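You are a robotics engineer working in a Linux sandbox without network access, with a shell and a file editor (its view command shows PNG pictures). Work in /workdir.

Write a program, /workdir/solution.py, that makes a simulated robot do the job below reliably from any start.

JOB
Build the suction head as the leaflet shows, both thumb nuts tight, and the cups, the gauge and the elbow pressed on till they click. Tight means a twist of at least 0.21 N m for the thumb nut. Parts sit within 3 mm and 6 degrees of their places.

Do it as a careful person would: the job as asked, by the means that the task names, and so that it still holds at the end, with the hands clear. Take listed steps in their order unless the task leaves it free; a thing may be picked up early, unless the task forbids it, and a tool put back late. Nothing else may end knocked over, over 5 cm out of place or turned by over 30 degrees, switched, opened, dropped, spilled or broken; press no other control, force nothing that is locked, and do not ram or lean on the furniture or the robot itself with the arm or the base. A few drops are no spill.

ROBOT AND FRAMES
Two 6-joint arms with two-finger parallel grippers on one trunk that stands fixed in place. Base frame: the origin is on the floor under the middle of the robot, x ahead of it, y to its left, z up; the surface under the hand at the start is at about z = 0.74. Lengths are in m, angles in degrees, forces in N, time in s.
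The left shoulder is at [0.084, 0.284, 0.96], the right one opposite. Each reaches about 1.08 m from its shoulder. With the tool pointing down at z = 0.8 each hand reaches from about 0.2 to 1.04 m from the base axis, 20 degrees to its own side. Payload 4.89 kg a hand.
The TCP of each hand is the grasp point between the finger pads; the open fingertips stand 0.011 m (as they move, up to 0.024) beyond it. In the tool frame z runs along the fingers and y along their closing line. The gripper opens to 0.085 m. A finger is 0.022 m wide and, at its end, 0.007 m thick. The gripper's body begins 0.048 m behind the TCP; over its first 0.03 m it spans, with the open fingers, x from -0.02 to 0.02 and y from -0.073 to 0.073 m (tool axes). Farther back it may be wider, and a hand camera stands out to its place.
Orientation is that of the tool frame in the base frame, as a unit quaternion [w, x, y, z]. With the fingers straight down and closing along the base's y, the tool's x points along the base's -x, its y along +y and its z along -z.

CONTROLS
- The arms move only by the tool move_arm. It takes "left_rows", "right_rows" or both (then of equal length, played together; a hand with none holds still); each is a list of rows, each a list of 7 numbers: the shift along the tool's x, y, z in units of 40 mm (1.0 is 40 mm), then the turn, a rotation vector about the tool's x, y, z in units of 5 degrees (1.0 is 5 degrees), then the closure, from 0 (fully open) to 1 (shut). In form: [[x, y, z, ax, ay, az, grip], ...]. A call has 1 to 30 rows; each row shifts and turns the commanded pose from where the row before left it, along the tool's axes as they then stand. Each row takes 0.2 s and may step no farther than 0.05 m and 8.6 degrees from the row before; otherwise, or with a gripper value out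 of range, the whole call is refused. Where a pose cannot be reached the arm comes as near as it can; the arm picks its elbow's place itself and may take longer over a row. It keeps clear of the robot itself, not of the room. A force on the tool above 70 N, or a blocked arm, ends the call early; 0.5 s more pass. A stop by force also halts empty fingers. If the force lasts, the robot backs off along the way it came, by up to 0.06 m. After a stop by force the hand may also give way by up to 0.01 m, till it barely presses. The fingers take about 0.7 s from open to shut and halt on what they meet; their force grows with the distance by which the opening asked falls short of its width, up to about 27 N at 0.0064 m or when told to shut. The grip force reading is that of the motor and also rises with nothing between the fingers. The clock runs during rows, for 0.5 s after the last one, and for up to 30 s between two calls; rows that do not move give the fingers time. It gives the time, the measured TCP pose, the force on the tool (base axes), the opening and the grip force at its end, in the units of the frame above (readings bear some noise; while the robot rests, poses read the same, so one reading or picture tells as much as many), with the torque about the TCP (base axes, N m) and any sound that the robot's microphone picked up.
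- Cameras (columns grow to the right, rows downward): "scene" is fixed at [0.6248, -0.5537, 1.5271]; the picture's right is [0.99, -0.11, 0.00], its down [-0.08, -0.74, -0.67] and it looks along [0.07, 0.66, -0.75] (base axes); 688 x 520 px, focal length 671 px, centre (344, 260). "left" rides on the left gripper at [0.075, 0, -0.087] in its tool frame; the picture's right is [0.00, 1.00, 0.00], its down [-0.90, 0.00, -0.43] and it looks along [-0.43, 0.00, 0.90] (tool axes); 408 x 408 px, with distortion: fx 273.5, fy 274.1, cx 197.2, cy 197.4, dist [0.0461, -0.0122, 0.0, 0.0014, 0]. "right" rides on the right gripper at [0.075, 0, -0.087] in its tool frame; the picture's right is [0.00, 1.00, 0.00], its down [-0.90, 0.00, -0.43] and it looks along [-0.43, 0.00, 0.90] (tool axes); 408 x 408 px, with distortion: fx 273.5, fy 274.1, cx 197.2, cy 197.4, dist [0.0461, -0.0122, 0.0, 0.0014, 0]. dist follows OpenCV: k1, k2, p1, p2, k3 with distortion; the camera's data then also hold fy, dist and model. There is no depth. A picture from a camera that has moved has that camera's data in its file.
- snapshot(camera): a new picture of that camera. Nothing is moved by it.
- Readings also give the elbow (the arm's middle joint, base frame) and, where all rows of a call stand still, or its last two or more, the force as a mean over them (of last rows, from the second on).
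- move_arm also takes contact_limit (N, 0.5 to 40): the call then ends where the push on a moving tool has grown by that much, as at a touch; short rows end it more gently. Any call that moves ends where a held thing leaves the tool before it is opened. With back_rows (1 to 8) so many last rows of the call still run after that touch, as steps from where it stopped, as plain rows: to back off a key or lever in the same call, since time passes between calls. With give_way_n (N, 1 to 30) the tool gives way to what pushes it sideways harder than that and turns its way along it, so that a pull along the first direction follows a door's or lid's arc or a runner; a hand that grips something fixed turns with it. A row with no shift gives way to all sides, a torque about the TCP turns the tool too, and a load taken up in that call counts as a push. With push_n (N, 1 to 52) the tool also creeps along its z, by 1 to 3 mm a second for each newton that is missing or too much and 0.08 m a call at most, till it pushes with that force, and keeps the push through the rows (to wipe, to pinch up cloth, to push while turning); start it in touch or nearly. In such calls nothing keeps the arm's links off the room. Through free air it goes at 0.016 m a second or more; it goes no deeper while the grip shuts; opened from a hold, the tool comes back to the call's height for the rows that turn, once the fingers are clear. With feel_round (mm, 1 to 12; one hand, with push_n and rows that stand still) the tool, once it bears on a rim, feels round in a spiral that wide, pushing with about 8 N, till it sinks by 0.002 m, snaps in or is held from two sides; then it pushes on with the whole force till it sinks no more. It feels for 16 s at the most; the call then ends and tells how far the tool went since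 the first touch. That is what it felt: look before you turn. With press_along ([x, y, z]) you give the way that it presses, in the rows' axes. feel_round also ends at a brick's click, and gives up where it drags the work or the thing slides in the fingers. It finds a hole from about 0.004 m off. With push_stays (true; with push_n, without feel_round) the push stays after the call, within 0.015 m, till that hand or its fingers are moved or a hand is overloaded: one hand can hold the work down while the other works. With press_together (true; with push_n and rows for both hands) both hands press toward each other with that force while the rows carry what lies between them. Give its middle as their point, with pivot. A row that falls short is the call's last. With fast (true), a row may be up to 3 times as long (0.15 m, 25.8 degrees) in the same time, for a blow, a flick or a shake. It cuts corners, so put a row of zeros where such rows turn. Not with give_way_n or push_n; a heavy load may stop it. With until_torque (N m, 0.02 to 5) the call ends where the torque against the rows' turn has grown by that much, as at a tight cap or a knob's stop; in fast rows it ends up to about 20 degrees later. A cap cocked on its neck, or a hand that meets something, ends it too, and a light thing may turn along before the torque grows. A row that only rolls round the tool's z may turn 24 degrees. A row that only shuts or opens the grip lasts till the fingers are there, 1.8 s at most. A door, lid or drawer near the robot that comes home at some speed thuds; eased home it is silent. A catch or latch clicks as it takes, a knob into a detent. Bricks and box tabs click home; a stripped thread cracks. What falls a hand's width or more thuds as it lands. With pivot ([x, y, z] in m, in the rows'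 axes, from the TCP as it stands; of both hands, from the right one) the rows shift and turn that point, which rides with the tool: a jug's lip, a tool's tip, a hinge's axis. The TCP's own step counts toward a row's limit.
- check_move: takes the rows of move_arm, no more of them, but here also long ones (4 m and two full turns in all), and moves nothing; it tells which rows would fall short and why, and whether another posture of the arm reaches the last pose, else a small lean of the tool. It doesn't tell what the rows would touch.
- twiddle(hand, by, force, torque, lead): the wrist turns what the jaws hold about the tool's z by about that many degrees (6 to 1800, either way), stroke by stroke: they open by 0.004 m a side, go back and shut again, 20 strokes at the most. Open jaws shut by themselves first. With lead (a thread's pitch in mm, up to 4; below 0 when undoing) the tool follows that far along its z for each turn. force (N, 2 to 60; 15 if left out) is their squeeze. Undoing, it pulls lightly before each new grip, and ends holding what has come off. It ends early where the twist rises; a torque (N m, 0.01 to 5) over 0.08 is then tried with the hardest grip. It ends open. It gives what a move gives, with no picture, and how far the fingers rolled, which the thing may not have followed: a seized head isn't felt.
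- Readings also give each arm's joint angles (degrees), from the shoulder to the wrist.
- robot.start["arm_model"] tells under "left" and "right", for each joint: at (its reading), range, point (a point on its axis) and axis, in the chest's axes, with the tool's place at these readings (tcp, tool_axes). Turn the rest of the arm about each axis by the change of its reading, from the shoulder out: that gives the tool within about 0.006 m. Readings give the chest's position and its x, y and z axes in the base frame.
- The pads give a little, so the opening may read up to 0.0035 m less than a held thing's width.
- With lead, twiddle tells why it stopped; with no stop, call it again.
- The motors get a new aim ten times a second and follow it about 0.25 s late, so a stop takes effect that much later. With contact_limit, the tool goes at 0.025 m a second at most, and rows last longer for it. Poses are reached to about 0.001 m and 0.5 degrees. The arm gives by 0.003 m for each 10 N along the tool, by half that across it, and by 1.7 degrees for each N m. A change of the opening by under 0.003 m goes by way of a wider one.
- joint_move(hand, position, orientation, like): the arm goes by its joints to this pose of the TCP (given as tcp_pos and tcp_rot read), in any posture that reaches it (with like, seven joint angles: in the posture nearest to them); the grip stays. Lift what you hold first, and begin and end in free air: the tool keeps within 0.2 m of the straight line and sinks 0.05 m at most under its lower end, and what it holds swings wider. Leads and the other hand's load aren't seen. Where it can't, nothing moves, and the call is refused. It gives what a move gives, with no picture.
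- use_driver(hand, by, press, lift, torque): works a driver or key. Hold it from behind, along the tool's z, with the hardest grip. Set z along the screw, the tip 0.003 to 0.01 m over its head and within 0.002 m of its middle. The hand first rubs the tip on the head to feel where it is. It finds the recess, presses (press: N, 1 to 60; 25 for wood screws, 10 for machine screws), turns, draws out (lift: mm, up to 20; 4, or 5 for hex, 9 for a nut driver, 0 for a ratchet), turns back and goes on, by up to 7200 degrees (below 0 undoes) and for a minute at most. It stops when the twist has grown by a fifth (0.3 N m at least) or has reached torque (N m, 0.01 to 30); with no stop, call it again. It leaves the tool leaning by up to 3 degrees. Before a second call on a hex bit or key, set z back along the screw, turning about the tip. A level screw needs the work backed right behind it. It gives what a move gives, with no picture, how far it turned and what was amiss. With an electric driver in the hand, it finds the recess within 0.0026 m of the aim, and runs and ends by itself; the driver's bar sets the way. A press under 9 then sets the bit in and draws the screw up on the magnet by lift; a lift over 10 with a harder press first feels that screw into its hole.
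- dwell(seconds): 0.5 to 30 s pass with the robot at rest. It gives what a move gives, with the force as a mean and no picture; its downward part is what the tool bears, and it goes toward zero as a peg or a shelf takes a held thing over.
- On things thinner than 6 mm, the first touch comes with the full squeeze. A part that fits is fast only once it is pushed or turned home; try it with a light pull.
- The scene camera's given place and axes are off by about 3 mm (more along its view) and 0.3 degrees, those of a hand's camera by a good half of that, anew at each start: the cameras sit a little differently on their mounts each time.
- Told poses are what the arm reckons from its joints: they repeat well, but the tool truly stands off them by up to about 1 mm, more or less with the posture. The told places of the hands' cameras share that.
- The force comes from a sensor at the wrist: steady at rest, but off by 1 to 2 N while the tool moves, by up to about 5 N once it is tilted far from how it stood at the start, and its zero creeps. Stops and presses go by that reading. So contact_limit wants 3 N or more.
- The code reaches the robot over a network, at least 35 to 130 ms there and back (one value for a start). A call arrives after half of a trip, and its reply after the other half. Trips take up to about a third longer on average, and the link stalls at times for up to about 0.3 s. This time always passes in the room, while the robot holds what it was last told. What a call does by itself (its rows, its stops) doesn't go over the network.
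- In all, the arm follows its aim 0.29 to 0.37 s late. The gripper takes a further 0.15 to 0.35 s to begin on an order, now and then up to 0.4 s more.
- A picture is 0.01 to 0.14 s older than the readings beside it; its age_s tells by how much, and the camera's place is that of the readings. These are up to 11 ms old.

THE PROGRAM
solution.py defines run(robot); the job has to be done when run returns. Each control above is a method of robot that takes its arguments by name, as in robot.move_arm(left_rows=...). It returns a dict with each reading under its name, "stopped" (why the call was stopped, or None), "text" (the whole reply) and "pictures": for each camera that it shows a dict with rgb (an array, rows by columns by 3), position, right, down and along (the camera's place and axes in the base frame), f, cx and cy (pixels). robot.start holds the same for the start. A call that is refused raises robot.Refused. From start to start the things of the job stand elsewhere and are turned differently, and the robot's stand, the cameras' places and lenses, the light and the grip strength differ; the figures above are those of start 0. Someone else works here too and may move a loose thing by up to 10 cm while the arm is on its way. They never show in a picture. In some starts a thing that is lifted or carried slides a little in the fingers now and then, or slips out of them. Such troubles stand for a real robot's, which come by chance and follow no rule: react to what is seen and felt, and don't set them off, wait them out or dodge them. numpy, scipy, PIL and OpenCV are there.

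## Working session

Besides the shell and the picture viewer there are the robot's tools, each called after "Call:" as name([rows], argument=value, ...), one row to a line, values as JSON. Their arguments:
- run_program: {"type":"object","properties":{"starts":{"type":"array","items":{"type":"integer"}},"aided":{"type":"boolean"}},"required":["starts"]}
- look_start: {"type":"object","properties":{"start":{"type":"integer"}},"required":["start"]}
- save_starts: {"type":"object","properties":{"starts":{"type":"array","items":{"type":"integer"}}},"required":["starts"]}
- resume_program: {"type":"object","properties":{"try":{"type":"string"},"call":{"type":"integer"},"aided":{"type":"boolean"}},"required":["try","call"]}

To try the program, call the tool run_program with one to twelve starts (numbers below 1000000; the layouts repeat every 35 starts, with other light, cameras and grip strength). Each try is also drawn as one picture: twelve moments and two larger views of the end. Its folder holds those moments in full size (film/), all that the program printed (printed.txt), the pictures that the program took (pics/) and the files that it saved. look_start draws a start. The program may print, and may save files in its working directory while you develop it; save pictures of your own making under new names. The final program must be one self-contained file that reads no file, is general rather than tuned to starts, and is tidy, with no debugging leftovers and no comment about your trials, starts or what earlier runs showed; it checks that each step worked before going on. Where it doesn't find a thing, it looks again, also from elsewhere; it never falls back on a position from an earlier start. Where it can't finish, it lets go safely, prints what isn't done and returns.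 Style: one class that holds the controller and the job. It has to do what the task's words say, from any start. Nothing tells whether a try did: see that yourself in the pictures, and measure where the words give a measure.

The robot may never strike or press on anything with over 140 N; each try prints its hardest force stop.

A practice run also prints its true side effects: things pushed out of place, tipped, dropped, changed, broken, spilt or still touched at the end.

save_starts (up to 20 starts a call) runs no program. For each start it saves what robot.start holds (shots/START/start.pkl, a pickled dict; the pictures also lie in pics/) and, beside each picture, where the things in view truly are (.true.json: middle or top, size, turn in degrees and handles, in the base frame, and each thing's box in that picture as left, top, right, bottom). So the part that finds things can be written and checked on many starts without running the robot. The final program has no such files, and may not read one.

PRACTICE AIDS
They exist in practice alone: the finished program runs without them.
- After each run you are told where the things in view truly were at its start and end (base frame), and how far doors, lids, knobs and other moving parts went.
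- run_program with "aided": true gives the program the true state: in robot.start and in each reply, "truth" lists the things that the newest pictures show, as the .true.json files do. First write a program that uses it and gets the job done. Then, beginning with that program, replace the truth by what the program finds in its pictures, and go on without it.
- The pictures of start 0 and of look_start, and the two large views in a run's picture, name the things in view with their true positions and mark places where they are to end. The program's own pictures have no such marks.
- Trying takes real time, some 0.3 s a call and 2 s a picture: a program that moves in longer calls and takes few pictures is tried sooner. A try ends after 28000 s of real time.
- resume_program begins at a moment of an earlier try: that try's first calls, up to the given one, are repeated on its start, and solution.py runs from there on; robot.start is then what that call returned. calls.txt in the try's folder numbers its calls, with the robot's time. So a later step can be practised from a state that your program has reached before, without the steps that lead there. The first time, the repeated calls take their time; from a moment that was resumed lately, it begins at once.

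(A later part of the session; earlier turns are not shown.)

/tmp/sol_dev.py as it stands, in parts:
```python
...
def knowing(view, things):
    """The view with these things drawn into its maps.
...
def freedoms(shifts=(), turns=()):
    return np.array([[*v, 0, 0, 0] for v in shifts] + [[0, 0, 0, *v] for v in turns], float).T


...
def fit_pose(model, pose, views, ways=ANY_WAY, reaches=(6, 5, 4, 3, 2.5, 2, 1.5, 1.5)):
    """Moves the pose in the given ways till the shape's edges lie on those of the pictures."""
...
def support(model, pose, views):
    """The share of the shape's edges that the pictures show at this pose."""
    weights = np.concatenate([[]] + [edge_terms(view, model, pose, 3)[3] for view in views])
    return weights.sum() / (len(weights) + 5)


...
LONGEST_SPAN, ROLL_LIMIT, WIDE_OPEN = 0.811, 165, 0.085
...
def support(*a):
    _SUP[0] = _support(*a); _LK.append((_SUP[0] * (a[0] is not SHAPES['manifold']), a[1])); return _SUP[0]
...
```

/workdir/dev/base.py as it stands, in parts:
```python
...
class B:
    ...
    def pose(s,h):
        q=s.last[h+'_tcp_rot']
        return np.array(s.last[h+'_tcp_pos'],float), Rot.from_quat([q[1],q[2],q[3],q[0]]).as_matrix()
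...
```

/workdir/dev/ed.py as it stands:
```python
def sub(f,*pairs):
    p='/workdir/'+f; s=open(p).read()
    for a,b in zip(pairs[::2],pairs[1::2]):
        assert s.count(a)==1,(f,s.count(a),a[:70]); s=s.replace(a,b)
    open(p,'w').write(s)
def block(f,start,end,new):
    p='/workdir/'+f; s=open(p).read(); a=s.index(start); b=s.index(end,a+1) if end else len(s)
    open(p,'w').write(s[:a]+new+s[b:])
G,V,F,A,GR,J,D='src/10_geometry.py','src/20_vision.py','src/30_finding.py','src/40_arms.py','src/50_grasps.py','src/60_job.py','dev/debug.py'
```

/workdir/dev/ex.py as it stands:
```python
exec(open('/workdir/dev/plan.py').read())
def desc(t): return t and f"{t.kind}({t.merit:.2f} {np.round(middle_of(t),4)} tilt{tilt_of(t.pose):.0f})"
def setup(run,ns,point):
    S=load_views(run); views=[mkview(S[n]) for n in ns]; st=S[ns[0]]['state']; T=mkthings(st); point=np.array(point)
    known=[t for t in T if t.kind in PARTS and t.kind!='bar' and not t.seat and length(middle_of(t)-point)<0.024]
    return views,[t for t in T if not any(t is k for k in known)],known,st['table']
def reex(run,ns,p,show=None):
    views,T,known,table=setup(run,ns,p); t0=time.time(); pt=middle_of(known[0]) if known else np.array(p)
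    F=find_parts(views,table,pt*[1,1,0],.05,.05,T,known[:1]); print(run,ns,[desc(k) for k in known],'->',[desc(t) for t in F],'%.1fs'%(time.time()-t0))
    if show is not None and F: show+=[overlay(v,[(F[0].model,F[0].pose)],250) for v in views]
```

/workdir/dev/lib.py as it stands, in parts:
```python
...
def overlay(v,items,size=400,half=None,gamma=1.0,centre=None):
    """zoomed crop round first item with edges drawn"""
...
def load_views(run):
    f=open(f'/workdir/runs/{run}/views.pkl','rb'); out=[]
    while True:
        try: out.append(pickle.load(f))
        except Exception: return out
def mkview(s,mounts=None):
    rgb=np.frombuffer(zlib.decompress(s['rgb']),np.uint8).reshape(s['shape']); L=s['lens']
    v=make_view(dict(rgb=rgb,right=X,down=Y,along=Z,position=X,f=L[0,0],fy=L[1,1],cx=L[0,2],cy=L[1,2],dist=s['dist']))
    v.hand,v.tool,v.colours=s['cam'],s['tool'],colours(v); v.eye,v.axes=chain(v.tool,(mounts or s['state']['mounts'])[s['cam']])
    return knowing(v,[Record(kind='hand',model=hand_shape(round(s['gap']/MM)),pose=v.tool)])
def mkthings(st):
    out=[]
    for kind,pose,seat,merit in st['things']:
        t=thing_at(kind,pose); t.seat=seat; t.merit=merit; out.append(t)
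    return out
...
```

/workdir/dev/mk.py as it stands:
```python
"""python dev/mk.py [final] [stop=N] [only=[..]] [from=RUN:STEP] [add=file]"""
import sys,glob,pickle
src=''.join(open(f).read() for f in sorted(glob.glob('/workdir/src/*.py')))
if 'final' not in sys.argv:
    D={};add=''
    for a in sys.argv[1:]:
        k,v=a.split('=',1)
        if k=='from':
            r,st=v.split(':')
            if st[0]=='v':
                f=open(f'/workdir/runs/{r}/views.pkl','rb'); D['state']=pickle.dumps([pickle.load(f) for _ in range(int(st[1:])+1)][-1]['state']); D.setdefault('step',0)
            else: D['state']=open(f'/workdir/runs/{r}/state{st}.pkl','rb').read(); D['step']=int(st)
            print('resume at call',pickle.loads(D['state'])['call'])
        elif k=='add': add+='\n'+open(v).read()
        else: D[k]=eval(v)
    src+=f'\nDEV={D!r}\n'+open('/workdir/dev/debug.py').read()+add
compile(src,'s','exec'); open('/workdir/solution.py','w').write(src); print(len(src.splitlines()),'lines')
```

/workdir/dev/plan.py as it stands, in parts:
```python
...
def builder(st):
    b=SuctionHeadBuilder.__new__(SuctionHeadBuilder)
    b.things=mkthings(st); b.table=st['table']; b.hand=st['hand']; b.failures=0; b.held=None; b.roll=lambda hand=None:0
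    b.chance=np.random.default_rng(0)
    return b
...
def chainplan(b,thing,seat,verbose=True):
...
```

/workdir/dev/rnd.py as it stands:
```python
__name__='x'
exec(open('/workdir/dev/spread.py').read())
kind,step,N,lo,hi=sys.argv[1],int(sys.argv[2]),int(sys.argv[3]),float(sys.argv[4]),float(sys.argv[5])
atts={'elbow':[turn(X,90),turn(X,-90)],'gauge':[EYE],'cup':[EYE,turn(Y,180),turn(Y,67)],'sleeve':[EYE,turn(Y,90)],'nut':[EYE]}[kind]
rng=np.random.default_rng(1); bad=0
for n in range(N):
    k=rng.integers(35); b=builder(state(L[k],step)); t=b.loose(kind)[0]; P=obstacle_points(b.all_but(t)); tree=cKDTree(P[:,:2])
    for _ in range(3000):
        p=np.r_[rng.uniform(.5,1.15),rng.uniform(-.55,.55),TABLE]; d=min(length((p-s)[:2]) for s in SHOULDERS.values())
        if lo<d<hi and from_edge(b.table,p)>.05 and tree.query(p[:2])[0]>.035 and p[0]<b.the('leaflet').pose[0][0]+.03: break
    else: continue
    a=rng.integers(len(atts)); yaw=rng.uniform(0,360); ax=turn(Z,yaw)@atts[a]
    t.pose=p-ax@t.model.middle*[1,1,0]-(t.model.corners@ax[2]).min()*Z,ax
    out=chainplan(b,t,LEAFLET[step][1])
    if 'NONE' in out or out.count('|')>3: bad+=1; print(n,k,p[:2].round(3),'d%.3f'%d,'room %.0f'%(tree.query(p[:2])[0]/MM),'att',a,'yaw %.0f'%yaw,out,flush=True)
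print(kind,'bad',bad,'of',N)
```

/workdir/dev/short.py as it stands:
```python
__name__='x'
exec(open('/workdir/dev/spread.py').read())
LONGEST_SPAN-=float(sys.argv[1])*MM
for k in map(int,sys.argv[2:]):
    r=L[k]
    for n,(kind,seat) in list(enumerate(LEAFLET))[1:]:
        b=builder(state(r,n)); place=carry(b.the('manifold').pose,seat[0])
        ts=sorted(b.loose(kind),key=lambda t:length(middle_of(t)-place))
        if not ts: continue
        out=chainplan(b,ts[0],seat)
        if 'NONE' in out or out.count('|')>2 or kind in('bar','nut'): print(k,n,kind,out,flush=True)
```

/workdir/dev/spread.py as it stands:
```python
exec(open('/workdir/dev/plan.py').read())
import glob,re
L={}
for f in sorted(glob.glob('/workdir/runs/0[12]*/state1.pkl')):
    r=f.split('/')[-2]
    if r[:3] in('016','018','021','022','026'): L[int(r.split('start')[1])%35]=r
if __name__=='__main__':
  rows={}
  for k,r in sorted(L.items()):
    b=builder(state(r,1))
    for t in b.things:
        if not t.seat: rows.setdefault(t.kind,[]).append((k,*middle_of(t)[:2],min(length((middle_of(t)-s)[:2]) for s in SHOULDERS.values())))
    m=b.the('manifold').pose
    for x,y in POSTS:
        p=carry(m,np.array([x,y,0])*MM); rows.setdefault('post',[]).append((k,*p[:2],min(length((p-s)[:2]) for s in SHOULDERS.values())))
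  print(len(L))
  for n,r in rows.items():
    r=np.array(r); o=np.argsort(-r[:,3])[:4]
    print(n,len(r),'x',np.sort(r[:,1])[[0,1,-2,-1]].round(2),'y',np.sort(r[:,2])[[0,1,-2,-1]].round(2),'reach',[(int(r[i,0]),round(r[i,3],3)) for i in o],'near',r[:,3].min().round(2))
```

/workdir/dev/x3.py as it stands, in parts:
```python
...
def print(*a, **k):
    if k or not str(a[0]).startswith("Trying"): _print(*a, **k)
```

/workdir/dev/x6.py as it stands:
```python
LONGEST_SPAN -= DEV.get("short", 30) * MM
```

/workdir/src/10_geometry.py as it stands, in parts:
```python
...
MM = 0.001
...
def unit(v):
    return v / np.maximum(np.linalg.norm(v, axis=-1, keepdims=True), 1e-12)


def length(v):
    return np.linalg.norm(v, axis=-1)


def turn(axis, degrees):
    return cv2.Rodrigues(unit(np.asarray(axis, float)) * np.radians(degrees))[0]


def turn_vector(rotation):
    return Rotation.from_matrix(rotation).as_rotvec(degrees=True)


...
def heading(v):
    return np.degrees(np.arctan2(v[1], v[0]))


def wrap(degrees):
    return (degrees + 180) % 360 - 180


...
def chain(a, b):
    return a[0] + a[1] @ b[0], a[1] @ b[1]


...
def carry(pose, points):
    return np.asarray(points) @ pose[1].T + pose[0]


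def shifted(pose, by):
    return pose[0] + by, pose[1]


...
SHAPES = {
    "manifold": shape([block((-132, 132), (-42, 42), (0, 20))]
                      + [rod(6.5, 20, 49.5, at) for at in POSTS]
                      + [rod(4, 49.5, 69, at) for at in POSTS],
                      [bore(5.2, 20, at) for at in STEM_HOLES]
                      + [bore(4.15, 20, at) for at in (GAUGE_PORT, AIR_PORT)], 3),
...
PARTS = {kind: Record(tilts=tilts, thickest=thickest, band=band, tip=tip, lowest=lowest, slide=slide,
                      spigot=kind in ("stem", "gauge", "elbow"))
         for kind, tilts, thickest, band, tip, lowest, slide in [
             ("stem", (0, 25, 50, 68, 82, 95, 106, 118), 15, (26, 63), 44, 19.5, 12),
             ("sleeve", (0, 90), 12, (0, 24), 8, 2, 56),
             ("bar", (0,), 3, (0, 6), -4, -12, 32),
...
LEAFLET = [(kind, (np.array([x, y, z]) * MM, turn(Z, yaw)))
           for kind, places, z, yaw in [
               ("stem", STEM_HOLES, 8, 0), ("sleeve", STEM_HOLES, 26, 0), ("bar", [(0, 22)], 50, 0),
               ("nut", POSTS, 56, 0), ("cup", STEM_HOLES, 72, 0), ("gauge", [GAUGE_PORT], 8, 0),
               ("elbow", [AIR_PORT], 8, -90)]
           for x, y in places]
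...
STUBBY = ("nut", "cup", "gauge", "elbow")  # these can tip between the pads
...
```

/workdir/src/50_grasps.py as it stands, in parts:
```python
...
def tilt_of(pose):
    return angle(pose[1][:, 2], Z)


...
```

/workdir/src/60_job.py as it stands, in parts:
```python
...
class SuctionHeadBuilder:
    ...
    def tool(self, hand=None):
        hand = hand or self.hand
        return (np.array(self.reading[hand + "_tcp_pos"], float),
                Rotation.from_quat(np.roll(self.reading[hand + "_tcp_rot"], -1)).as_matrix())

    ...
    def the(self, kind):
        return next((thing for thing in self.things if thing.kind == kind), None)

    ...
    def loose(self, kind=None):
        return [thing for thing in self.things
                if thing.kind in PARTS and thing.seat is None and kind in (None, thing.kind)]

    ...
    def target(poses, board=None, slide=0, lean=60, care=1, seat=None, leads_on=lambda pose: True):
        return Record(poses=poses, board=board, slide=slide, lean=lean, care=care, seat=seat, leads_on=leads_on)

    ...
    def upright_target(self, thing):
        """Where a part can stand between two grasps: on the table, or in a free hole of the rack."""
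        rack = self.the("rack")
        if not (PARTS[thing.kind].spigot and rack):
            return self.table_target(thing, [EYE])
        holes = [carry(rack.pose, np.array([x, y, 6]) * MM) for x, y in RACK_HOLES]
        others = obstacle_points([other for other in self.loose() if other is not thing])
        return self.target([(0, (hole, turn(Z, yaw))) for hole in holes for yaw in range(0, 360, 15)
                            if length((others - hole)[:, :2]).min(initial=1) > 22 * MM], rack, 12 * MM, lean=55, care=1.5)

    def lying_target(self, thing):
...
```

Call:
run_program(starts=[43,63,53,45,44,39])

```text
start 43: the program ran to its end; ended at 515 s after 281 calls; force stops 0; side effects: none; picture: runs/029_start43/film.png
truly, at the start (base frame, m): vacuum manifold middle [0.894, 0.072, 0.774], turned -94.0 degrees; brass stem middle [0.812, 0.473, 0.783], turned -120.0 degrees; nylon sleeve middle [0.958, -0.249, 0.76], turned 147.0 degrees; brass stem middle [0.782, 0.421, 0.783], turned -120.0 degrees; nylon sleeve middle [0.73, -0.23, 0.752], turned -41.0 degrees; brass stem middle [0.864, 0.443, 0.783], turned -120.0 degrees; nylon sleeve middle [0.796, -0.008, 0.752], turned -133.0 degrees; brass stem middle [0.834, 0.391, 0.783], turned -120.0 degrees; nylon sleeve middle [1.036, -0.042, 0.752], turned 171.0 degrees; clamp bar middle [0.985, 0.1, 0.757], turned -90.0 degrees; suction cup middle [0.735, 0.12, 0.752], turned 79.0 degrees; suction cup middle [0.724, 0.009, 0.752], turned -58.0 degrees; suction cup middle [0.713, -0.077, 0.752], turned 72.0 degrees; suction cup middle [0.889, -0.223, 0.76], turned 173.0 degrees; thumb nut middle [0.904, -0.11, 0.756], turned 87.0 degrees; thumb nut middle [0.804, -0.315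, 0.747], turned -94.0 degrees
truly, at the end (base frame, m): vacuum manifold middle [0.894, 0.072, 0.774], turned -94.0 degrees; brass stem middle [0.911, 0.004, 0.784], turned -152.0 degrees; nylon sleeve middle [0.918, 0.093, 0.778], turned 132.0 degrees; brass stem middle [0.914, 0.048, 0.784], turned -153.0 degrees; nylon sleeve middle [0.914, 0.048, 0.778], turned -76.0 degrees; brass stem middle [0.917, 0.093, 0.784], turned -124.0 degrees; nylon sleeve middle [0.921, 0.136, 0.778], turned -125.0 degrees; brass stem middle [0.921, 0.136, 0.784], turned -79.0 degrees; nylon sleeve middle [1.048, -0.07, 0.748], turned -32.0 degrees; clamp bar middle [0.985, 0.1, 0.757], turned -90.0 degrees; suction cup middle [0.735, 0.12, 0.752], turned 79.0 degrees; suction cup middle [0.724, 0.009, 0.752], turned -58.0 degrees; suction cup middle [0.713, -0.077, 0.752], turned 72.0 degrees; suction cup middle [0.889, -0.223, 0.76], turned 173.0 degrees; thumb nut middle [0.904, -0.11, 0.756], turned 87.0 degrees; thumb nut middle [0.804, -0.315, 0.747], turned -94.0 degrees
Trying again: the sleeve had to be drawn into the open.
Trying again: the sleeve had to be drawn into the open.
Trying again: the sleeve had to be drawn into the open.
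Trying again: the fingers can't get at the sleeve.
Trying again: the fingers can't get at the sleeve.
Trying again: the fingers can't get at the sleeve.
Trying again: the fingers can't get at the sleeve.
Trying again: the fingers can't get at the sleeve.
Trying again: the fingers can't get at the sleeve.
Trying again: the fingers can't get at the sleeve.
Trying again: the fingers can't get at the sleeve.
Not done: sleeve, bar, nut, nut, cup, cup, cup, cup, gauge, elbow

start 63: the program ran to its end; ended at 1108 s after 583 calls; force stops 0; side effects: none; picture: runs/029_start63/film.png
truly, at the start (base frame, m): vacuum manifold middle [0.788, -0.075, 0.774], turned 106.0 degrees; brass stem middle [0.732, 0.175, 0.783], turned -85.0 degrees; nylon sleeve middle [0.891, -0.394, 0.752], turned 103.0 degrees; brass stem middle [0.738, 0.115, 0.783], turned -85.0 degrees; nylon sleeve middle [0.755, -0.337, 0.76], turned -2.0 degrees; brass stem middle [0.792, 0.18, 0.783], turned -85.0 degrees; nylon sleeve middle [0.937, -0.411, 0.752], turned 120.0 degrees; brass stem middle [0.797, 0.12, 0.783], turned -85.0 degrees; nylon sleeve middle [0.814, -0.509, 0.752], turned -53.0 degrees; clamp bar middle [0.921, -0.065, 0.757], turned -82.0 degrees; suction cup middle [0.896, -0.338, 0.752], turned 150.0 degrees; suction cup middle [0.875, -0.436, 0.752], turned -109.0 degrees; suction cup middle [0.888, -0.493, 0.752], turned -174.0 degrees; suction cup middle [0.979, -0.282, 0.752], turned 13.0 degrees; thumb nut middle [0.69, -0.464, 0.747], turned -22.0 degrees; thumb nut middle [0.737, -0.39, 0.755], turned -104.0 degrees
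truly, at the end (base frame, m): vacuum manifold middle [0.787, -0.075, 0.774], turned 106.0 degrees; brass stem middle [0.76, -0.059, 0.784], turned -100.0 degrees; nylon sleeve middle [0.772, -0.102, 0.778], turned 131.0 degrees; brass stem middle [0.784, -0.144, 0.784], turned -98.0 degrees; nylon sleeve middle [0.784, -0.145, 0.778], turned -31.0 degrees; brass stem middle [0.748, -0.017, 0.784], turned -98.0 degrees; nylon sleeve middle [0.76, -0.06, 0.778], turned 152.0 degrees; brass stem middle [0.772, -0.102, 0.784], turned -99.0 degrees; nylon sleeve middle [0.748, -0.017, 0.778], turned -20.0 degrees; clamp bar middle [0.767, -0.08, 0.793], turned -74.0 degrees; suction cup middle [0.784, -0.144, 0.824], turned 166.0 degrees; suction cup middle [0.76, -0.059, 0.824], turned -78.0 degrees; suction cup middle [0.748, -0.017, 0.824], turned -144.0 degrees; suction cup middle [0.772, -0.102, 0.824], turned -32.0 degrees; thumb nut middle [0.734, 0.031, 0.803], turned 1.0 degrees; thumb nut middle [0.798, -0.192, 0.803], turned -123.0 degrees
Trying again: the elbow had to be drawn into the open.

start 53: the program ran to its end; ended at 986 s after 586 calls; force stops 0; side effects: none; picture: runs/029_start53/film.png
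truly, at the start (base frame, m): vacuum manifold middle [0.834, -0.041, 0.774], turned -92.0 degrees; brass stem middle [0.71, 0.228, 0.783], turned -89.0 degrees; nylon sleeve middle [0.969, -0.251, 0.752], turned 47.0 degrees; brass stem middle [0.711, 0.168, 0.783], turned -89.0 degrees; nylon sleeve middle [0.928, -0.34, 0.748], turned 93.0 degrees; brass stem middle [0.77, 0.229, 0.783], turned -89.0 degrees; nylon sleeve middle [0.758, -0.062, 0.752], turned -43.0 degrees; brass stem middle [0.771, 0.169, 0.783], turned -89.0 degrees; nylon sleeve middle [0.927, -0.224, 0.752], turned 61.0 degrees; clamp bar middle [0.966, -0.042, 0.757], turned -94.0 degrees; suction cup middle [0.808, -0.451, 0.752], turned 53.0 degrees; suction cup middle [1.038, -0.378, 0.752], turned -66.0 degrees; suction cup middle [0.715, -0.214, 0.752], turned 58.0 degrees; suction cup middle [0.659, -0.467, 0.752], turned -130.0 degrees; thumb nut middle [0.656, -0.289, 0.747], turned -87.0 degrees; thumb nut middle [0.727, -0.118, 0.747], turned -32.0 degrees
truly, at the end (base frame, m): vacuum manifold middle [0.833, -0.041, 0.774], turned -92.0 degrees; clamp bar middle [0.855, -0.043, 0.793], turned -92.0 degrees; suction cup middle [0.854, -0.064, 0.824], turned 80.0 degrees; suction cup middle [0.856, -0.02, 0.824], turned 5.0 degrees; suction cup middle [0.857, 0.024, 0.824], turned 145.0 degrees; suction cup middle [0.852, -0.108, 0.824], turned -104.0 degrees; thumb nut middle [0.85, -0.158, 0.803], turned -94.0 degrees; thumb nut middle [0.86, 0.074, 0.803], turned -41.0 degrees; vacuum gauge middle [0.813, 0.004, 0.768], turned 155.0 degrees; air elbow middle [0.803, -0.084, 0.766], turned -92.0 degrees
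Trying again: the elbow has been moved.
Trying again: no elbow is where it was last seen.

start 45: the program ran to its end; ended at 1546 s after 973 calls; force stops 0; side effects: none; picture: runs/029_start45/film.png
truly, at the start (base frame, m): vacuum manifold middle [0.848, 0.085, 0.774], turned -98.0 degrees; brass stem middle [0.8, 0.34, 0.783], turned -90.0 degrees; nylon sleeve middle [1.006, -0.378, 0.752], turned 122.0 degrees; brass stem middle [0.8, 0.28, 0.783], turned -90.0 degrees; nylon sleeve middle [0.757, -0.065, 0.752], turned 34.0 degrees; brass stem middle [0.86, 0.34, 0.783], turned -90.0 degrees; nylon sleeve middle [0.945, -0.299, 0.76], turned 47.0 degrees; brass stem middle [0.86, 0.28, 0.783], turned -90.0 degrees; nylon sleeve middle [0.976, -0.1, 0.752], turned 7.0 degrees; clamp bar middle [0.972, 0.079, 0.757], turned -91.0 degrees; suction cup middle [0.703, -0.084, 0.752], turned 130.0 degrees; suction cup middle [0.857, -0.384, 0.752], turned 71.0 degrees; suction cup middle [0.737, 0.014, 0.752], turned 129.0 degrees; suction cup middle [0.784, -0.393, 0.752], turned 115.0 degrees; thumb nut middle [0.716, -0.242, 0.747], turned -25.0 degrees; thumb nut middle [0.807, -0.095, 0.747], turned -38.0 degrees
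truly, at the end (base frame, m): vacuum manifold middle [0.846, 0.085, 0.774], turned -98.0 degrees; clamp bar middle [0.868, 0.082, 0.793], turned -98.0 degrees; suction cup middle [0.871, 0.104, 0.824], turned 107.0 degrees; suction cup middle [0.865, 0.061, 0.824], turned 122.0 degrees; suction cup middle [0.878, 0.147, 0.824], turned 136.0 degrees; suction cup middle [0.859, 0.017, 0.824], turned 166.0 degrees; thumb nut middle [0.852, -0.033, 0.803], turned -25.0 degrees; thumb nut middle [0.885, 0.197, 0.803], turned -43.0 degrees; vacuum gauge middle [0.831, 0.132, 0.768], turned -13.0 degrees; air elbow middle [0.869, 0.278, 0.765], turned 90.0 degrees
Trying again: no sleeve is where it was last seen.
Not done: elbow

start 44: the program ran to its end; ended at 1020 s after 580 calls; force stops 0; side effects: none; picture: runs/029_start44/film.png
truly, at the start (base frame, m): vacuum manifold middle [0.784, -0.099, 0.774], turned -85.0 degrees; brass stem middle [0.732, 0.174, 0.783], turned -91.0 degrees; nylon sleeve middle [0.9, -0.427, 0.76], turned -87.0 degrees; brass stem middle [0.731, 0.114, 0.783], turned -91.0 degrees; nylon sleeve middle [0.665, -0.323, 0.752], turned 172.0 degrees; brass stem middle [0.792, 0.174, 0.783], turned -91.0 degrees; nylon sleeve middle [1.018, 0.013, 0.752], turned -31.0 degrees; brass stem middle [0.791, 0.114, 0.783], turned -91.0 degrees; nylon sleeve middle [0.656, -0.125, 0.752], turned -109.0 degrees; clamp bar middle [0.935, -0.104, 0.757], turned -80.0 degrees; suction cup middle [0.98, -0.365, 0.752], turned 103.0 degrees; suction cup middle [0.872, -0.263, 0.752], turned -97.0 degrees; suction cup middle [0.896, -0.514, 0.752], turned -136.0 degrees; suction cup middle [0.655, -0.281, 0.752], turned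 -101.0 degrees; thumb nut middle [0.949, -0.27, 0.747], turned 131.0 degrees; thumb nut middle [0.79, -0.309, 0.755], turned -2.0 degrees
truly, at the end (base frame, m): vacuum manifold middle [0.783, -0.1, 0.774], turned -85.0 degrees; brass stem middle [0.811, -0.164, 0.784], turned -86.0 degrees; nylon sleeve middle [0.811, -0.164, 0.778], turned -68.0 degrees; brass stem middle [0.803, -0.077, 0.784], turned -70.0 degrees; nylon sleeve middle [0.807, -0.12, 0.778], turned -167.0 degrees; brass stem middle [0.807, -0.12, 0.784], turned -116.0 degrees; nylon sleeve middle [0.803, -0.076, 0.778], turned -19.0 degrees; brass stem middle [0.799, -0.033, 0.784], turned -100.0 degrees; nylon sleeve middle [0.798, -0.033, 0.778], turned -133.0 degrees; clamp bar middle [0.805, -0.098, 0.793], turned -85.0 degrees; suction cup middle [0.807, -0.12, 0.824], turned 78.0 degrees; suction cup middle [0.799, -0.033, 0.824], turned -78.0 degrees; suction cup middle [0.811, -0.164, 0.824], turned -180.0 degrees; suction cup middle [0.803, -0.077, 0.824], turned -81.0 degrees; thumb nut middle [0.816, -0.213, 0.803], turned 118.0 degrees; thumb nut middle [0.794, 0.018, 0.803], turned -7.0 degrees

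start 39: the program ran to its end; ended at 1023 s after 636 calls; force stops 0; side effects: none; picture: runs/029_start39/film.png
truly, at the start (base frame, m): vacuum manifold middle [0.821, -0.065, 0.774], turned -75.0 degrees; brass stem middle [0.826, 0.212, 0.783], turned -76.0 degrees; nylon sleeve middle [0.942, -0.431, 0.752], turned 148.0 degrees; brass stem middle [0.841, 0.154, 0.783], turned -76.0 degrees; nylon sleeve middle [0.688, -0.054, 0.752], turned 47.0 degrees; brass stem middle [0.884, 0.227, 0.783], turned -76.0 degrees; nylon sleeve middle [0.633, -0.118, 0.752], turned -50.0 degrees; brass stem middle [0.899, 0.169, 0.783], turned -76.0 degrees; nylon sleeve middle [0.677, -0.256, 0.752], turned -139.0 degrees; clamp bar middle [0.971, -0.126, 0.757], turned -90.0 degrees; suction cup middle [0.727, -0.552, 0.752], turned -111.0 degrees; suction cup middle [0.666, -0.355, 0.752], turned -39.0 degrees; suction cup middle [0.843, -0.251, 0.752], turned 101.0 degrees; suction cup middle [1.035, -0.343, 0.752], turned -90.0 degrees; thumb nut middle [0.831, -0.347, 0.755], turned 13.0 degrees; thumb nut middle [0.787, -0.429, 0.755], turned 41.0 degrees
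truly, at the end (base frame, m): vacuum manifold middle [0.821, -0.065, 0.774], turned -75.0 degrees; brass stem middle [0.848, -0.081, 0.784], turned -61.0 degrees; brass stem middle [0.825, 0.004, 0.784], turned -90.0 degrees; clamp bar middle [0.842, -0.06, 0.793], turned -75.0 degrees; suction cup middle [0.86, -0.123, 0.824], turned -81.0 degrees; suction cup middle [0.848, -0.081, 0.824], turned -22.0 degrees; suction cup middle [0.825, 0.004, 0.824], turned 116.0 degrees; suction cup middle [0.836, -0.039, 0.824], turned -69.0 degrees; thumb nut middle [0.811, 0.052, 0.803], turned -11.0 degrees; thumb nut middle [0.873, -0.171, 0.803], turned 34.0 degrees; vacuum gauge middle [0.788, -0.029, 0.768], turned 41.0 degrees; air elbow middle [0.805, -0.115, 0.766], turned -75.0 degrees
Trying again: the cup has been moved.
Trying again: no cup is where it was last seen.
```

```bash
cd /workdir; awk '/STEP 7 /{p=1} p' runs/029_start43/log.txt | grep -v refit | cut -c1-200 | head -24; echo; awk '/STEP 16 /{p=1} p' runs/029_start45/log.txt | grep -E "move|examine" | cut -c1-130 | head -16
```

```text
[200 t357 r346] == STEP 7 sleeve
[205 t369 r352]  examine v70 right sleeve(0.63 [ 1.0362 -0.0427  0.752 ] tilt0) [ 0.2 -0.2  0. ] new: []
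[205 t369 r353]  move None to seat
[208 t381 r359]    play {'push_n': 4} went [-14.6 -25.4  -5.9] F [1.8, 0.9, 0.9] M 0.02  []
[209 t382 r360] TROUBLE v70 pres0.00 RuntimeError: the sleeve had to be drawn into the open ['install', 'advance', 'fetch']
[215 t389 r366]  examine v72 right sleeve(0.75 [ 1.0317 -0.0609  0.748 ] tilt90) [ 6.  0. -4.] new: []
[215 t389 r367]  move None to seat
[218 t402 r373]    play {'push_n': 4} went [  4.3 -30.6  -3.1] F [2.4, 1.1, 4.0] M -0.03  []
[219 t403 r374] TROUBLE v72 pres0.00 RuntimeError: the sleeve had to be drawn into the open ['install', 'advance', 'fetch']
[225 t410 r380]  examine v74 right sleeve(0.75 [ 1.0384 -0.0643  0.748 ] tilt90) [ 3.1 17.3  0. ] new: []
[225 t410 r380]  move None to seat
[228 t422 r386]    play {'push_n': 4} went [  6.2 -30.1  -2.8] F [2.5, 0.7, 4.2] M 0.02  []
[229 t424 r386] TROUBLE v74 pres0.00 RuntimeError: the sleeve had to be drawn into the open ['install', 'advance', 'fetch']
[235 t431 r393]  examine v76 right sleeve(0.74 [ 1.0489 -0.0704  0.748 ] tilt90) [ 6.8 14.6  0. ] new: []
[235 t431 r394]  move None to seat
[235 t431 r394] TROUBLE v76 pres0.00 RuntimeError: the fingers can't get at the sleeve ['install', 'advance', 'fetch', 'draw_out', 'best_drag']
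[241 t441 r400]  examine v78 right sleeve(0.69 [ 1.0489 -0.0706  0.748 ] tilt90) [ 0.  -0.2  0. ] new: []
[241 t441 r401]  move None to seat
[241 t441 r401] TROUBLE v78 pres0.00 RuntimeError: the fingers can't get at the sleeve ['install', 'advance', 'fetch', 'draw_out', 'best_drag']
[247 t451 r407]  examine v80 right sleeve(0.67 [ 1.0485 -0.0707  0.748 ] tilt90) [-0.4 -0.1  0. ] new: []
[247 t451 r408]  move None to seat
[247 t451 r408] TROUBLE v80 pres0.00 RuntimeError: the fingers can't get at the sleeve ['install', 'advance', 'fetch', 'draw_out', 'best_drag']
[254 t468 r417]  examine v82 right sleeve(0.71 [ 1.0483 -0.0705  0.748 ] tilt90) [-0.2  0.2  0. ] new: []
[254 t468 r417]  move None to seat

[568 t972 r898]  examine v160 left elbow(0.56 [0.9496 0.4068 0.7468] tilt91) [ 0.6  0.2 -0.3] new: []
[568 t972 r899]  move left cost 6.91 lean 56->35 open 0.043 to rack
[585 t1001 r919]  examine v165 left elbow(0.59 [0.8069 0.342  0.7635] tilt0) [ 0.2 -0.6 -1.1] new: []
[585 t1001 r920]  move left cost 0.03 lean 0->0 open 0.043 to rack
[602 t1024 r937]  examine v170 left elbow(0.55 [0.8679 0.3407 0.7635] tilt0) [0.9 0.1 0.1] new: []
[602 t1024 r938]  move left cost 0.02 lean 0->0 open 0.043 to rack
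[619 t1048 r959]  examine v175 left elbow(0.58 [0.8679 0.3395 0.7635] tilt0) [ 0.2 -1.3 -0.1] new: []
[619 t1048 r960]  move left cost 0.02 lean 0->0 open 0.043 to rack
[636 t1072 r978]  examine v180 left elbow(0.52 [0.8673 0.3391 0.7635] tilt0) [ 0.1 -1.3 -0.2] new: []
[636 t1072 r978]  move left cost 0.02 lean 0->0 open 0.043 to rack
[653 t1097 r995]  examine v185 left elbow(0.55 [0.8072 0.34   0.7635] tilt0) [-0.1 -1.  -0.1] new: []
[653 t1097 r996]  move left cost 0.02 lean 0->0 open 0.043 to rack
[670 t1119 r1013]  examine v190 left elbow(0.52 [0.8088 0.3405 0.7635] tilt0) [ 2.  -0.6  0.3] new: []
[670 t1119 r1013]  move left cost 0.02 lean 0->0 open 0.043 to rack
[687 t1142 r1029]  examine v195 left elbow(0.52 [0.8075 0.3408 0.7635] tilt0) [ 0.1 -0.3 -0.7] new: []
[687 t1142 r1030]  move left cost 0.02 lean 0->0 open 0.043 to rack
```

```bash
cd /workdir && cat > /tmp/e.py <<'EOF'
exec(open('/workdir/dev/ed.py').read())
sub(J,'''        """Where a part can stand between two grasps: on the table, or in a free hole of the rack."""
''','''        """Where a part can stand between two grasps: on the table, or in a free hole of the rack.

        An elbow that is upright already is best set down turned as it is to sit.
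        """
''',
'''        return self.target([(0, (hole, turn(Z, yaw))) for hole in holes for yaw in range(0, 360, 15)
                            if length((others - hole)[:, :2]).min(initial=1) > 22 * MM], rack, 12 * MM, lean=55, care=1.5)
''','''        free = [hole for hole in holes if length((others - hole)[:, :2]).min(initial=1) > 22 * MM]
        seated = heading(self.the("manifold").pose[1] @ dict(LEAFLET)[thing.kind][1] @ X)
        matters = thing.kind == "elbow" and tilt_of(thing.pose) < 30
        return self.target([(matters * abs(wrap(yaw - seated)) / 200, (hole, turn(Z, yaw)))
                            for hole in free for yaw in range(0, 360, 15)], rack, 12 * MM, lean=55, care=1.5)
''')
EOF
python /tmp/e.py; awk 'length>120{print FILENAME":"FNR": "length}' src/*.py; python dev/mk.py add=dev/x6.py from=029_start45:16
```

```text
resume at call 564
1859 lines
```

Call:
resume_program(try="029_start45", call=564)

```text
start 45: the program ran to its end; ended at 1132 s after 79 calls; force stops 0; side effects: none; picture: runs/030_start45/film.png
truly, at the start (base frame, m): vacuum manifold middle [0.848, 0.085, 0.774], turned -98.0 degrees; brass stem middle [0.8, 0.34, 0.783], turned -90.0 degrees; nylon sleeve middle [1.006, -0.378, 0.752], turned 122.0 degrees; brass stem middle [0.8, 0.28, 0.783], turned -90.0 degrees; nylon sleeve middle [0.757, -0.065, 0.752], turned 34.0 degrees; brass stem middle [0.86, 0.34, 0.783], turned -90.0 degrees; nylon sleeve middle [0.945, -0.299, 0.76], turned 47.0 degrees; brass stem middle [0.86, 0.28, 0.783], turned -90.0 degrees; nylon sleeve middle [0.976, -0.1, 0.752], turned 7.0 degrees; clamp bar middle [0.972, 0.079, 0.757], turned -91.0 degrees; suction cup middle [0.703, -0.084, 0.752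], turned 130.0 degrees; suction cup middle [0.857, -0.384, 0.752], turned 71.0 degrees; suction cup middle [0.737, 0.014, 0.752], turned 129.0 degrees; suction cup middle [0.784, -0.393, 0.752], turned 115.0 degrees; thumb nut middle [0.716, -0.242, 0.747], turned -25.0 degrees; thumb nut middle [0.807, -0.095, 0.747], turned -38.0 degrees
truly, at the end (base frame, m): vacuum manifold middle [0.846, 0.085, 0.774], turned -98.0 degrees; brass stem middle [0.859, 0.017, 0.784], turned -112.0 degrees; nylon sleeve middle [0.859, 0.017, 0.778], turned 143.0 degrees; brass stem middle [0.871, 0.104, 0.784], turned -99.0 degrees; nylon sleeve middle [0.878, 0.148, 0.778], turned 45.0 degrees; brass stem middle [0.865, 0.061, 0.784], turned -128.0 degrees; nylon sleeve middle [0.864, 0.061, 0.778], turned 78.0 degrees; brass stem middle [0.878, 0.147, 0.784], turned -100.0 degrees; nylon sleeve middle [0.872, 0.104, 0.778], turned -8.0 degrees; clamp bar middle [0.868, 0.082, 0.793], turned -98.0 degrees; suction cup middle [0.871, 0.104, 0.824], turned 107.0 degrees; suction cup middle [0.865, 0.061, 0.824], turned 122.0 degrees; suction cup middle [0.878, 0.147, 0.824], turned 136.0 degrees; suction cup middle [0.859, 0.017, 0.824], turned 166.0 degrees; thumb nut middle [0.852, -0.033, 0.803], turned -25.0 degrees; thumb nut middle [0.885, 0.197, 0.803], turned -43.0 degrees
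```

```bash
cd /workdir && grep -E "move|examine|heard|INSPECT|END|TROUBLE" runs/030_start45/log.txt | cut -c1-150
```

```text
[571 t974 r584]  examine v2 left elbow(0.55 [0.9489 0.4067 0.7476] tilt90) [-0.   0.1  0.5] new: []
[571 t974 r585]  move left cost 6.52 lean 60->30 open 0.043 to rack
[593 t1040 r628]  examine v7 left elbow(0.46 [0.7982 0.3564 0.7666] tilt89) [-5.9  4.6  3.3] new: []
[593 t1040 r628]  move left cost 0.03 lean 1->0 open 0.043 to table
[607 t1064 r642]  examine v11 left elbow(0.58 [0.7403 0.04   0.7471] tilt90) [ 0.1  0.  -0.7] new: []
[607 t1064 r643]  move right cost 7.82 lean 40->50 open 0.043 to rack
[627 t1104 r666]  examine v16 left elbow(0.46 [0.7998 0.2871 0.7657] tilt3) [ 0.  -0.4  0.3] new: []
[627 t1104 r666]  move left cost 0.12 lean 3->0 open 0.029 to seat
[638 t1124 r678]    play {'contact_limit': 5} went [  1.2  -0.2 -14.3] F [0.2, -0.3, -1.0] M -0.04 stopped in row 9 (left hand): the force on the tool
[642 t1128 r681]  INSPECT v19+1 elbow 0.70 [-0.  -0.1  1.2] True
[643 t1132 r682] END
```

```bash
cd /workdir && sed -n 3,18p runs/030_start45/log.txt | cut -c1-220; cat > /tmp/t.py <<'EOF'
exec(open('/workdir/dev/plan.py').read())
LONGEST_SPAN-=.03
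S=load_views('029_start45'); b=builder(S[165]['state']); print(chainplan(b,b.loose('elbow')[0],LEAFLET[16][1]))
EOF
OMP_NUM_THREADS=1 python /tmp/t.py; for f in runs/02[269]_*/log.txt; do awk '/STEP 16/{p=1} p&&/to rack/&&!d{q=1} q&&/lined/{l=$5" "$6" "$7" "$8} q&&/lowered/{print l" => "$5,$6,$7,$8,$9,$10,$11,$12; q=0; d=1}' $f; done | tr -d '[],' | cut -c1-70 | paste - - | column -t -s$'\t'
```

```text
[571 t974 r585]  move left cost 6.52 lean 60->30 open 0.043 to rack
[576 t985 r590]   hold v3 d [ 0.07 -0.07  0.13] [ 0.  0. -0.] sup 0.63 gap 28.8
[576 t985 r590]   picked pres 0.72 [ 0.3 -0.1 -1.1] grip 23.9
[579 t991 r594]   hold v4 d [ 0.09 -0.1   0.15] [ 0. -0.  0.] sup 0.43 gap 28.3
[579 t991 r594]   refit v4 rack [-1.33  0.15] 0.35 sup 0.67
[581 t993 r596]   lined [ 0.18  0.01 16.26] [-0.18 -0.18 -0.2 ]
[582 t994 r596]   lowered [ 0.21 -0.06 16.29] [0.3, -0.4, 0.7] stop
[583 t996 r598]    play {'push_n': 8} went [ 0.4 -0.2 -0.2] F [-0.6, -0.8, 8.4] M -0.1  []
[584 t1013 r609]    play {'push_n': 8, 'feel_round': 4} went [ 2.4  4.7 -3.2] F [-3.3, -0.8, 6.3] M 0.0  []
[585 t1015 r609]   lowered [ 1.38 -0.88 12.49] [0.7, -2.2, 0.8] stop
[586 t1017 r611]    play {'push_n': 8} went [ 0.2  0.3 -0.1] F [-0.3, -0.7, 8.3] M -0.05  []
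[587 t1034 r622]    play {'push_n': 8, 'feel_round': 4} went [ -3.4   3.  -12.6] F [0.6, -1.3, 0.5] M -0.12 stopped in row 2 (left hand): it sank and bears again, or is held from two sides; the commanded pose is now th [
[593 t1040 r626]   refit v6 rack [ 0.68 -0.19] -0.4 sup 0.76
[593 t1040 r628]  examine v7 left elbow(0.46 [0.7982 0.3564 0.7666] tilt89) [-5.9  4.6  3.3] new: []
[593 t1040 r628]  move left cost 0.03 lean 1->0 open 0.043 to table
[598 t1050 r633]   hold v8 d [-0.05 -0.07 -0.  ] [ 0. -0.  0.] sup 0.62 gap 28.3
l c0.2 0>0 rack/0 (1s) | l c0.1 0>0 seat/0 (0s)bash: column: command not found
```

```bash
cd /workdir && cat > /tmp/t.py <<'EOF'
exec(open('/workdir/dev/ex.py').read())
S=load_views('030_start45'); ims=[]
for n in (3,4):
    s=S[n]; v=mkview(s); h=s['state']['held']; m=SHAPES['elbow']; pose=chain(v.tool,h['hold']); across=v.tool[1][:,1]; pivot=carry(pose,h['pivot'])
    out=[]
    for sl in range(-10,11,2):
        f=fit_pose(m,shifted(pose,-sl*MM*Z),[v],freedoms([Z,across])); out.append('%d>%.1f:%.2f'%(sl,(pose[0][2]-f[0][2])/MM,support(m,f,[v])))
    print(n,' '.join(out))
    aside=unit(np.cross(across,pivot-v.eye))
    fits=[fit_pose(m,(pivot+k*MM*aside+turn(across,d)@(pose[0]-pivot),turn(across,d)@pose[1]),[v],freedoms(EYE,[across])) for d in range(-90,91,10) for k in range(-6,7,3)]
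    f=max(fits,key=lambda f:support(m,f,[v])-5*length(carry(f,h['pivot'])-pivot)); print(' free',round(support(m,f,[v]),2),((carry(f,h['pivot'])-pivot)/MM).round(1),'tool',((carry(f,h['pivot'])-pivot)@v.tool[1]/MM).round(1),turn_vector(f[1]@pose[1].T).round(0))
    ims+= [overlay(v,[(m,pose)],380,half=60,gamma=.7),overlay(v,[(m,f)],380,half=60,gamma=.7)]
cv2.imwrite('/workdir/v/a.png',np.hstack(ims)[...,::-1])
EOF
OMP_NUM_THREADS=1 python /tmp/t.py
```

```text
3 -10>-9.3:0.33 -8>-8.8:0.33 -6>-0.6:0.63 -4>-0.4:0.64 -2>-0.4:0.65 0>-0.4:0.65 2>-0.4:0.64 4>-0.3:0.64 6>4.6:0.38 8>5.3:0.37 10>6.8:0.34
 free 0.65 [-0.2  0.3  1. ] tool [ 0.7 -0.1 -0.7] [-0. -1. -0.]
4 -10>-9.1:0.21 -8>-8.3:0.22 -6>-5.8:0.21 -4>-4.1:0.27 -2>0.1:0.43 0>0.2:0.43 2>0.3:0.43 4>4.3:0.29 6>6.9:0.31 8>6.9:0.31 10>9.7:0.25
 free 0.67 [-4.9  5.2 -3.8] tool [-4.3 -0.2  6.8] [ 1.  1. -0.]
```

View /workdir/v/a.png

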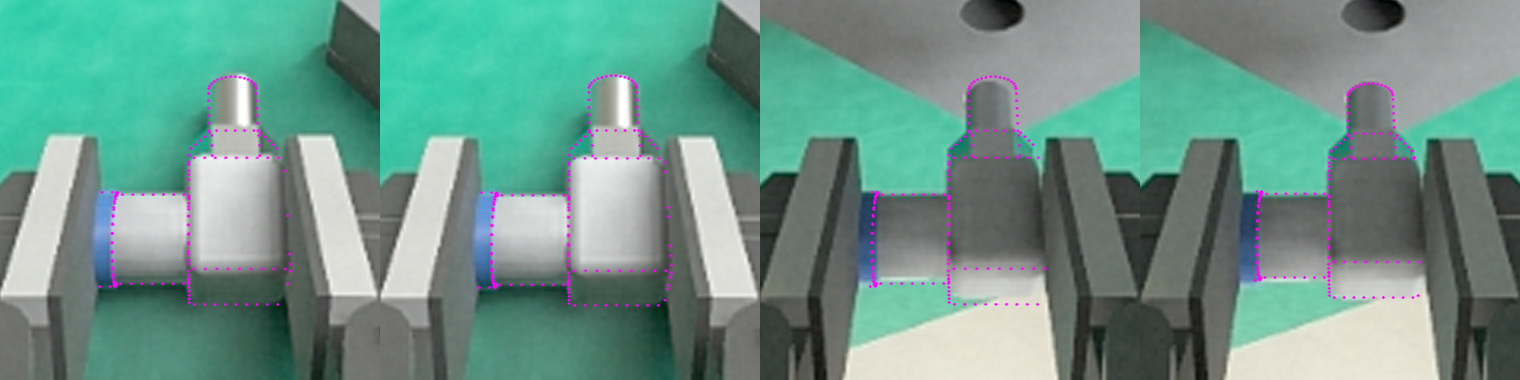

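```bash
cd /workdir && cat > dev/h3.py <<'EOF'
exec(open('/workdir/dev/ex.py').read())
import glob,re
gains=[]
for d in sorted(glob.glob('/workdir/runs/02[1269]_*'))[int(sys.argv[1])::2]:
    r=d.split('/')[-1]; S=None; L=open(d+'/log.txt').read().splitlines()
    for i,l in enumerate(L):
        if '== STEP' in l: kind=l.split()[-1]
        mm=re.search(r'hold v(\d+) .* sup ([\d.]+)',l)
        if not mm or kind not in STUBBY or not .41<float(mm[2])<.53: continue
        S=S or load_views(r); s=S[int(mm[1])]; v=mkview(s); h=s['state']['held']; m=SHAPES[kind]; pv=h.get('pivot',np.mean(PARTS[kind].band)*MM*Z)
        pick='picked' in L[i+1]
        if pick: v=knowing(v,mkthings(s['state']))
        pose=chain(v.tool,h['hold']); across=v.tool[1][:,1]; pivot=carry(pose,pv); aside=unit(np.cross(across,pivot-v.eye))
        fits=[fit_pose(m,(pivot+k*MM*aside+turn(across,a)@(pose[0]-pivot),turn(across,a)@pose[1]),[v],freedoms(EYE,[across])) for a in range(-90,91,10) for k in range(-6,7,3)]
        o,f=max(((support(m,f,[v])-5*length(carry(f,pv)-pivot),f) for f in fits),key=first); g=o-float(mm[2]); gains.append(g)
        if g>.09: print(r,mm[1],kind,'pick' if pick else 'line',mm[2],'+%.2f'%g,((carry(f,pv)-pivot)@v.tool[1]/MM).round(1),round(length(turn_vector(f[1]@pose[1].T))),[x.split('lowered')[1][:22] for x in L[i:i+7] if 'lowered' in x][:1],flush=True)
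print(len(gains),np.percentile(gains,[50,90,100]).round(2))
EOF
(OMP_NUM_THREADS=1 timeout 560 python dev/h3.py 0 > /tmp/a.txt 2>&1 &  OMP_NUM_THREADS=1 timeout 560 python dev/h3.py 1 > /tmp/b.txt 2>&1; wait); cat /tmp/a.txt /tmp/b.txt | cut -c1-200
```

```text
021_start46 143 cup pick 0.51 +0.17 [-1.7 -0.1  2.6] 1 [' [ 0.56 -0.41  0.69] [']
021_start74 155 gauge pick 0.52 +0.16 [-0.3 -0.1  1.2] 2 [' [ 0.04 -0.43  0.1 ] [']
022_start66 117 cup line 0.48 +0.14 [-1.6 -0.2  2.2] 3 [' [ 0.35  0.2  -0.22] [']
022_start66 134 gauge pick 0.47 +0.16 [-1.   0.1  1.7] 2 [' [ 0.18  0.44 -0.06] [']
022_start66 135 gauge line 0.46 +0.21 [-1.2 -0.2  2. ] 2 [' [ 0.18  0.44 -0.06] [']
026_start57 173 gauge line 0.50 +0.19 [-0.9 -0.   1.6] 2 [' [ 0.24 -0.05 -0.37] [']
026_start70 142 gauge line 0.52 +0.21 [-0.8 -0.1  1.4] 2 [' [ 0.49 -0.   -0.16] [']
026_start72 162 gauge pick 0.50 +0.17 [-1.  -0.3  1.5] 2 [' [ 0.5  -0.57  9.23] [']
026_start72 163 gauge line 0.52 +0.18 [-1.   0.   1.6] 2 [' [ 0.5  -0.57  9.23] [']
026_start75 141 gauge line 0.51 +0.20 [-0.8 -0.   1.3] 3 [' [ 0.41 -0.26 -0.06] [']
026_start78 76 nut pick 0.44 +0.16 [ 0.3 -0.  -0.1] 6 [' [ 0.64 -1.17 -0.2 ] [']
029_start53 161 elbow line 0.48 +0.10 [0.7 0.1 0.7] 1 [' [0.51 0.99 1.73] [0.1']
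26 [0.07 0.2  0.21]
021_start47 87 nut pick 0.48 +0.12 [ 0.3 -0.1 -1.7] 3 [' [0.38 0.08 9.17] [-0.']
021_start47 151 elbow pick 0.52 +0.14 [-0.7  0.3  0.7] 4 [' [ 0.05  0.15 11.15] [']
021_start54 173 elbow pick 0.50 +0.09 [ 0.2 -0.1  0.4] 5 [' [0.42 0.31 0.87] [2.3']
021_start59 130 cup pick 0.49 +0.11 [ 1.8 -0.1 -2.6] 0 [' [ 0.36 -0.51 -0.63] [']
021_start59 156 gauge pick 0.47 +0.23 [-1.4 -0.2  1.8] 2 [' [ 0.39 -0.35 -0.41] [']
021_start59 157 gauge line 0.49 +0.23 [-1.  -0.1  1.7] 2 [' [ 0.39 -0.35 -0.41] [']
022_start62 123 cup line 0.49 +0.14 [0.2 0.1 0.3] 4 [' [-0.99  0.21 -0.11] [']
022_start67 129 gauge line 0.52 +0.18 [-0.6 -0.   1.2] 3 [' [ 0.57 -0.31  0.06] [']
026_start71 79 nut pick 0.50 +0.10 [ 0.7 -0.  -2.2] 0 [' [ 0.91 -0.52  9.15] [']
026_start71 111 cup line 0.44 +0.23 [0.6 0.1 0.2] 6 [' [0.14 0.14 9.38] [-0.']
026_start79 134 cup line 0.51 +0.17 [-1.4 -0.1  2.3] 2 [' [-0.15  0.22 -0.38] [']
026_start79 146 cup pick 0.46 +0.11 [ 2.6  0.6 -2.1] 1 [' [ 0.91 -0.56 -0.47] [']
029_start63 136 gauge pick 0.43 +0.18 [-1.8 -0.2  1.5] 3 [' [ 0.17 -0.01  0.48] [']
029_start63 137 gauge line 0.51 +0.19 [-1.2  0.   0.2] 2 [' [ 0.17 -0.01  0.48] [']
27 [0.09 0.2  0.23]
```

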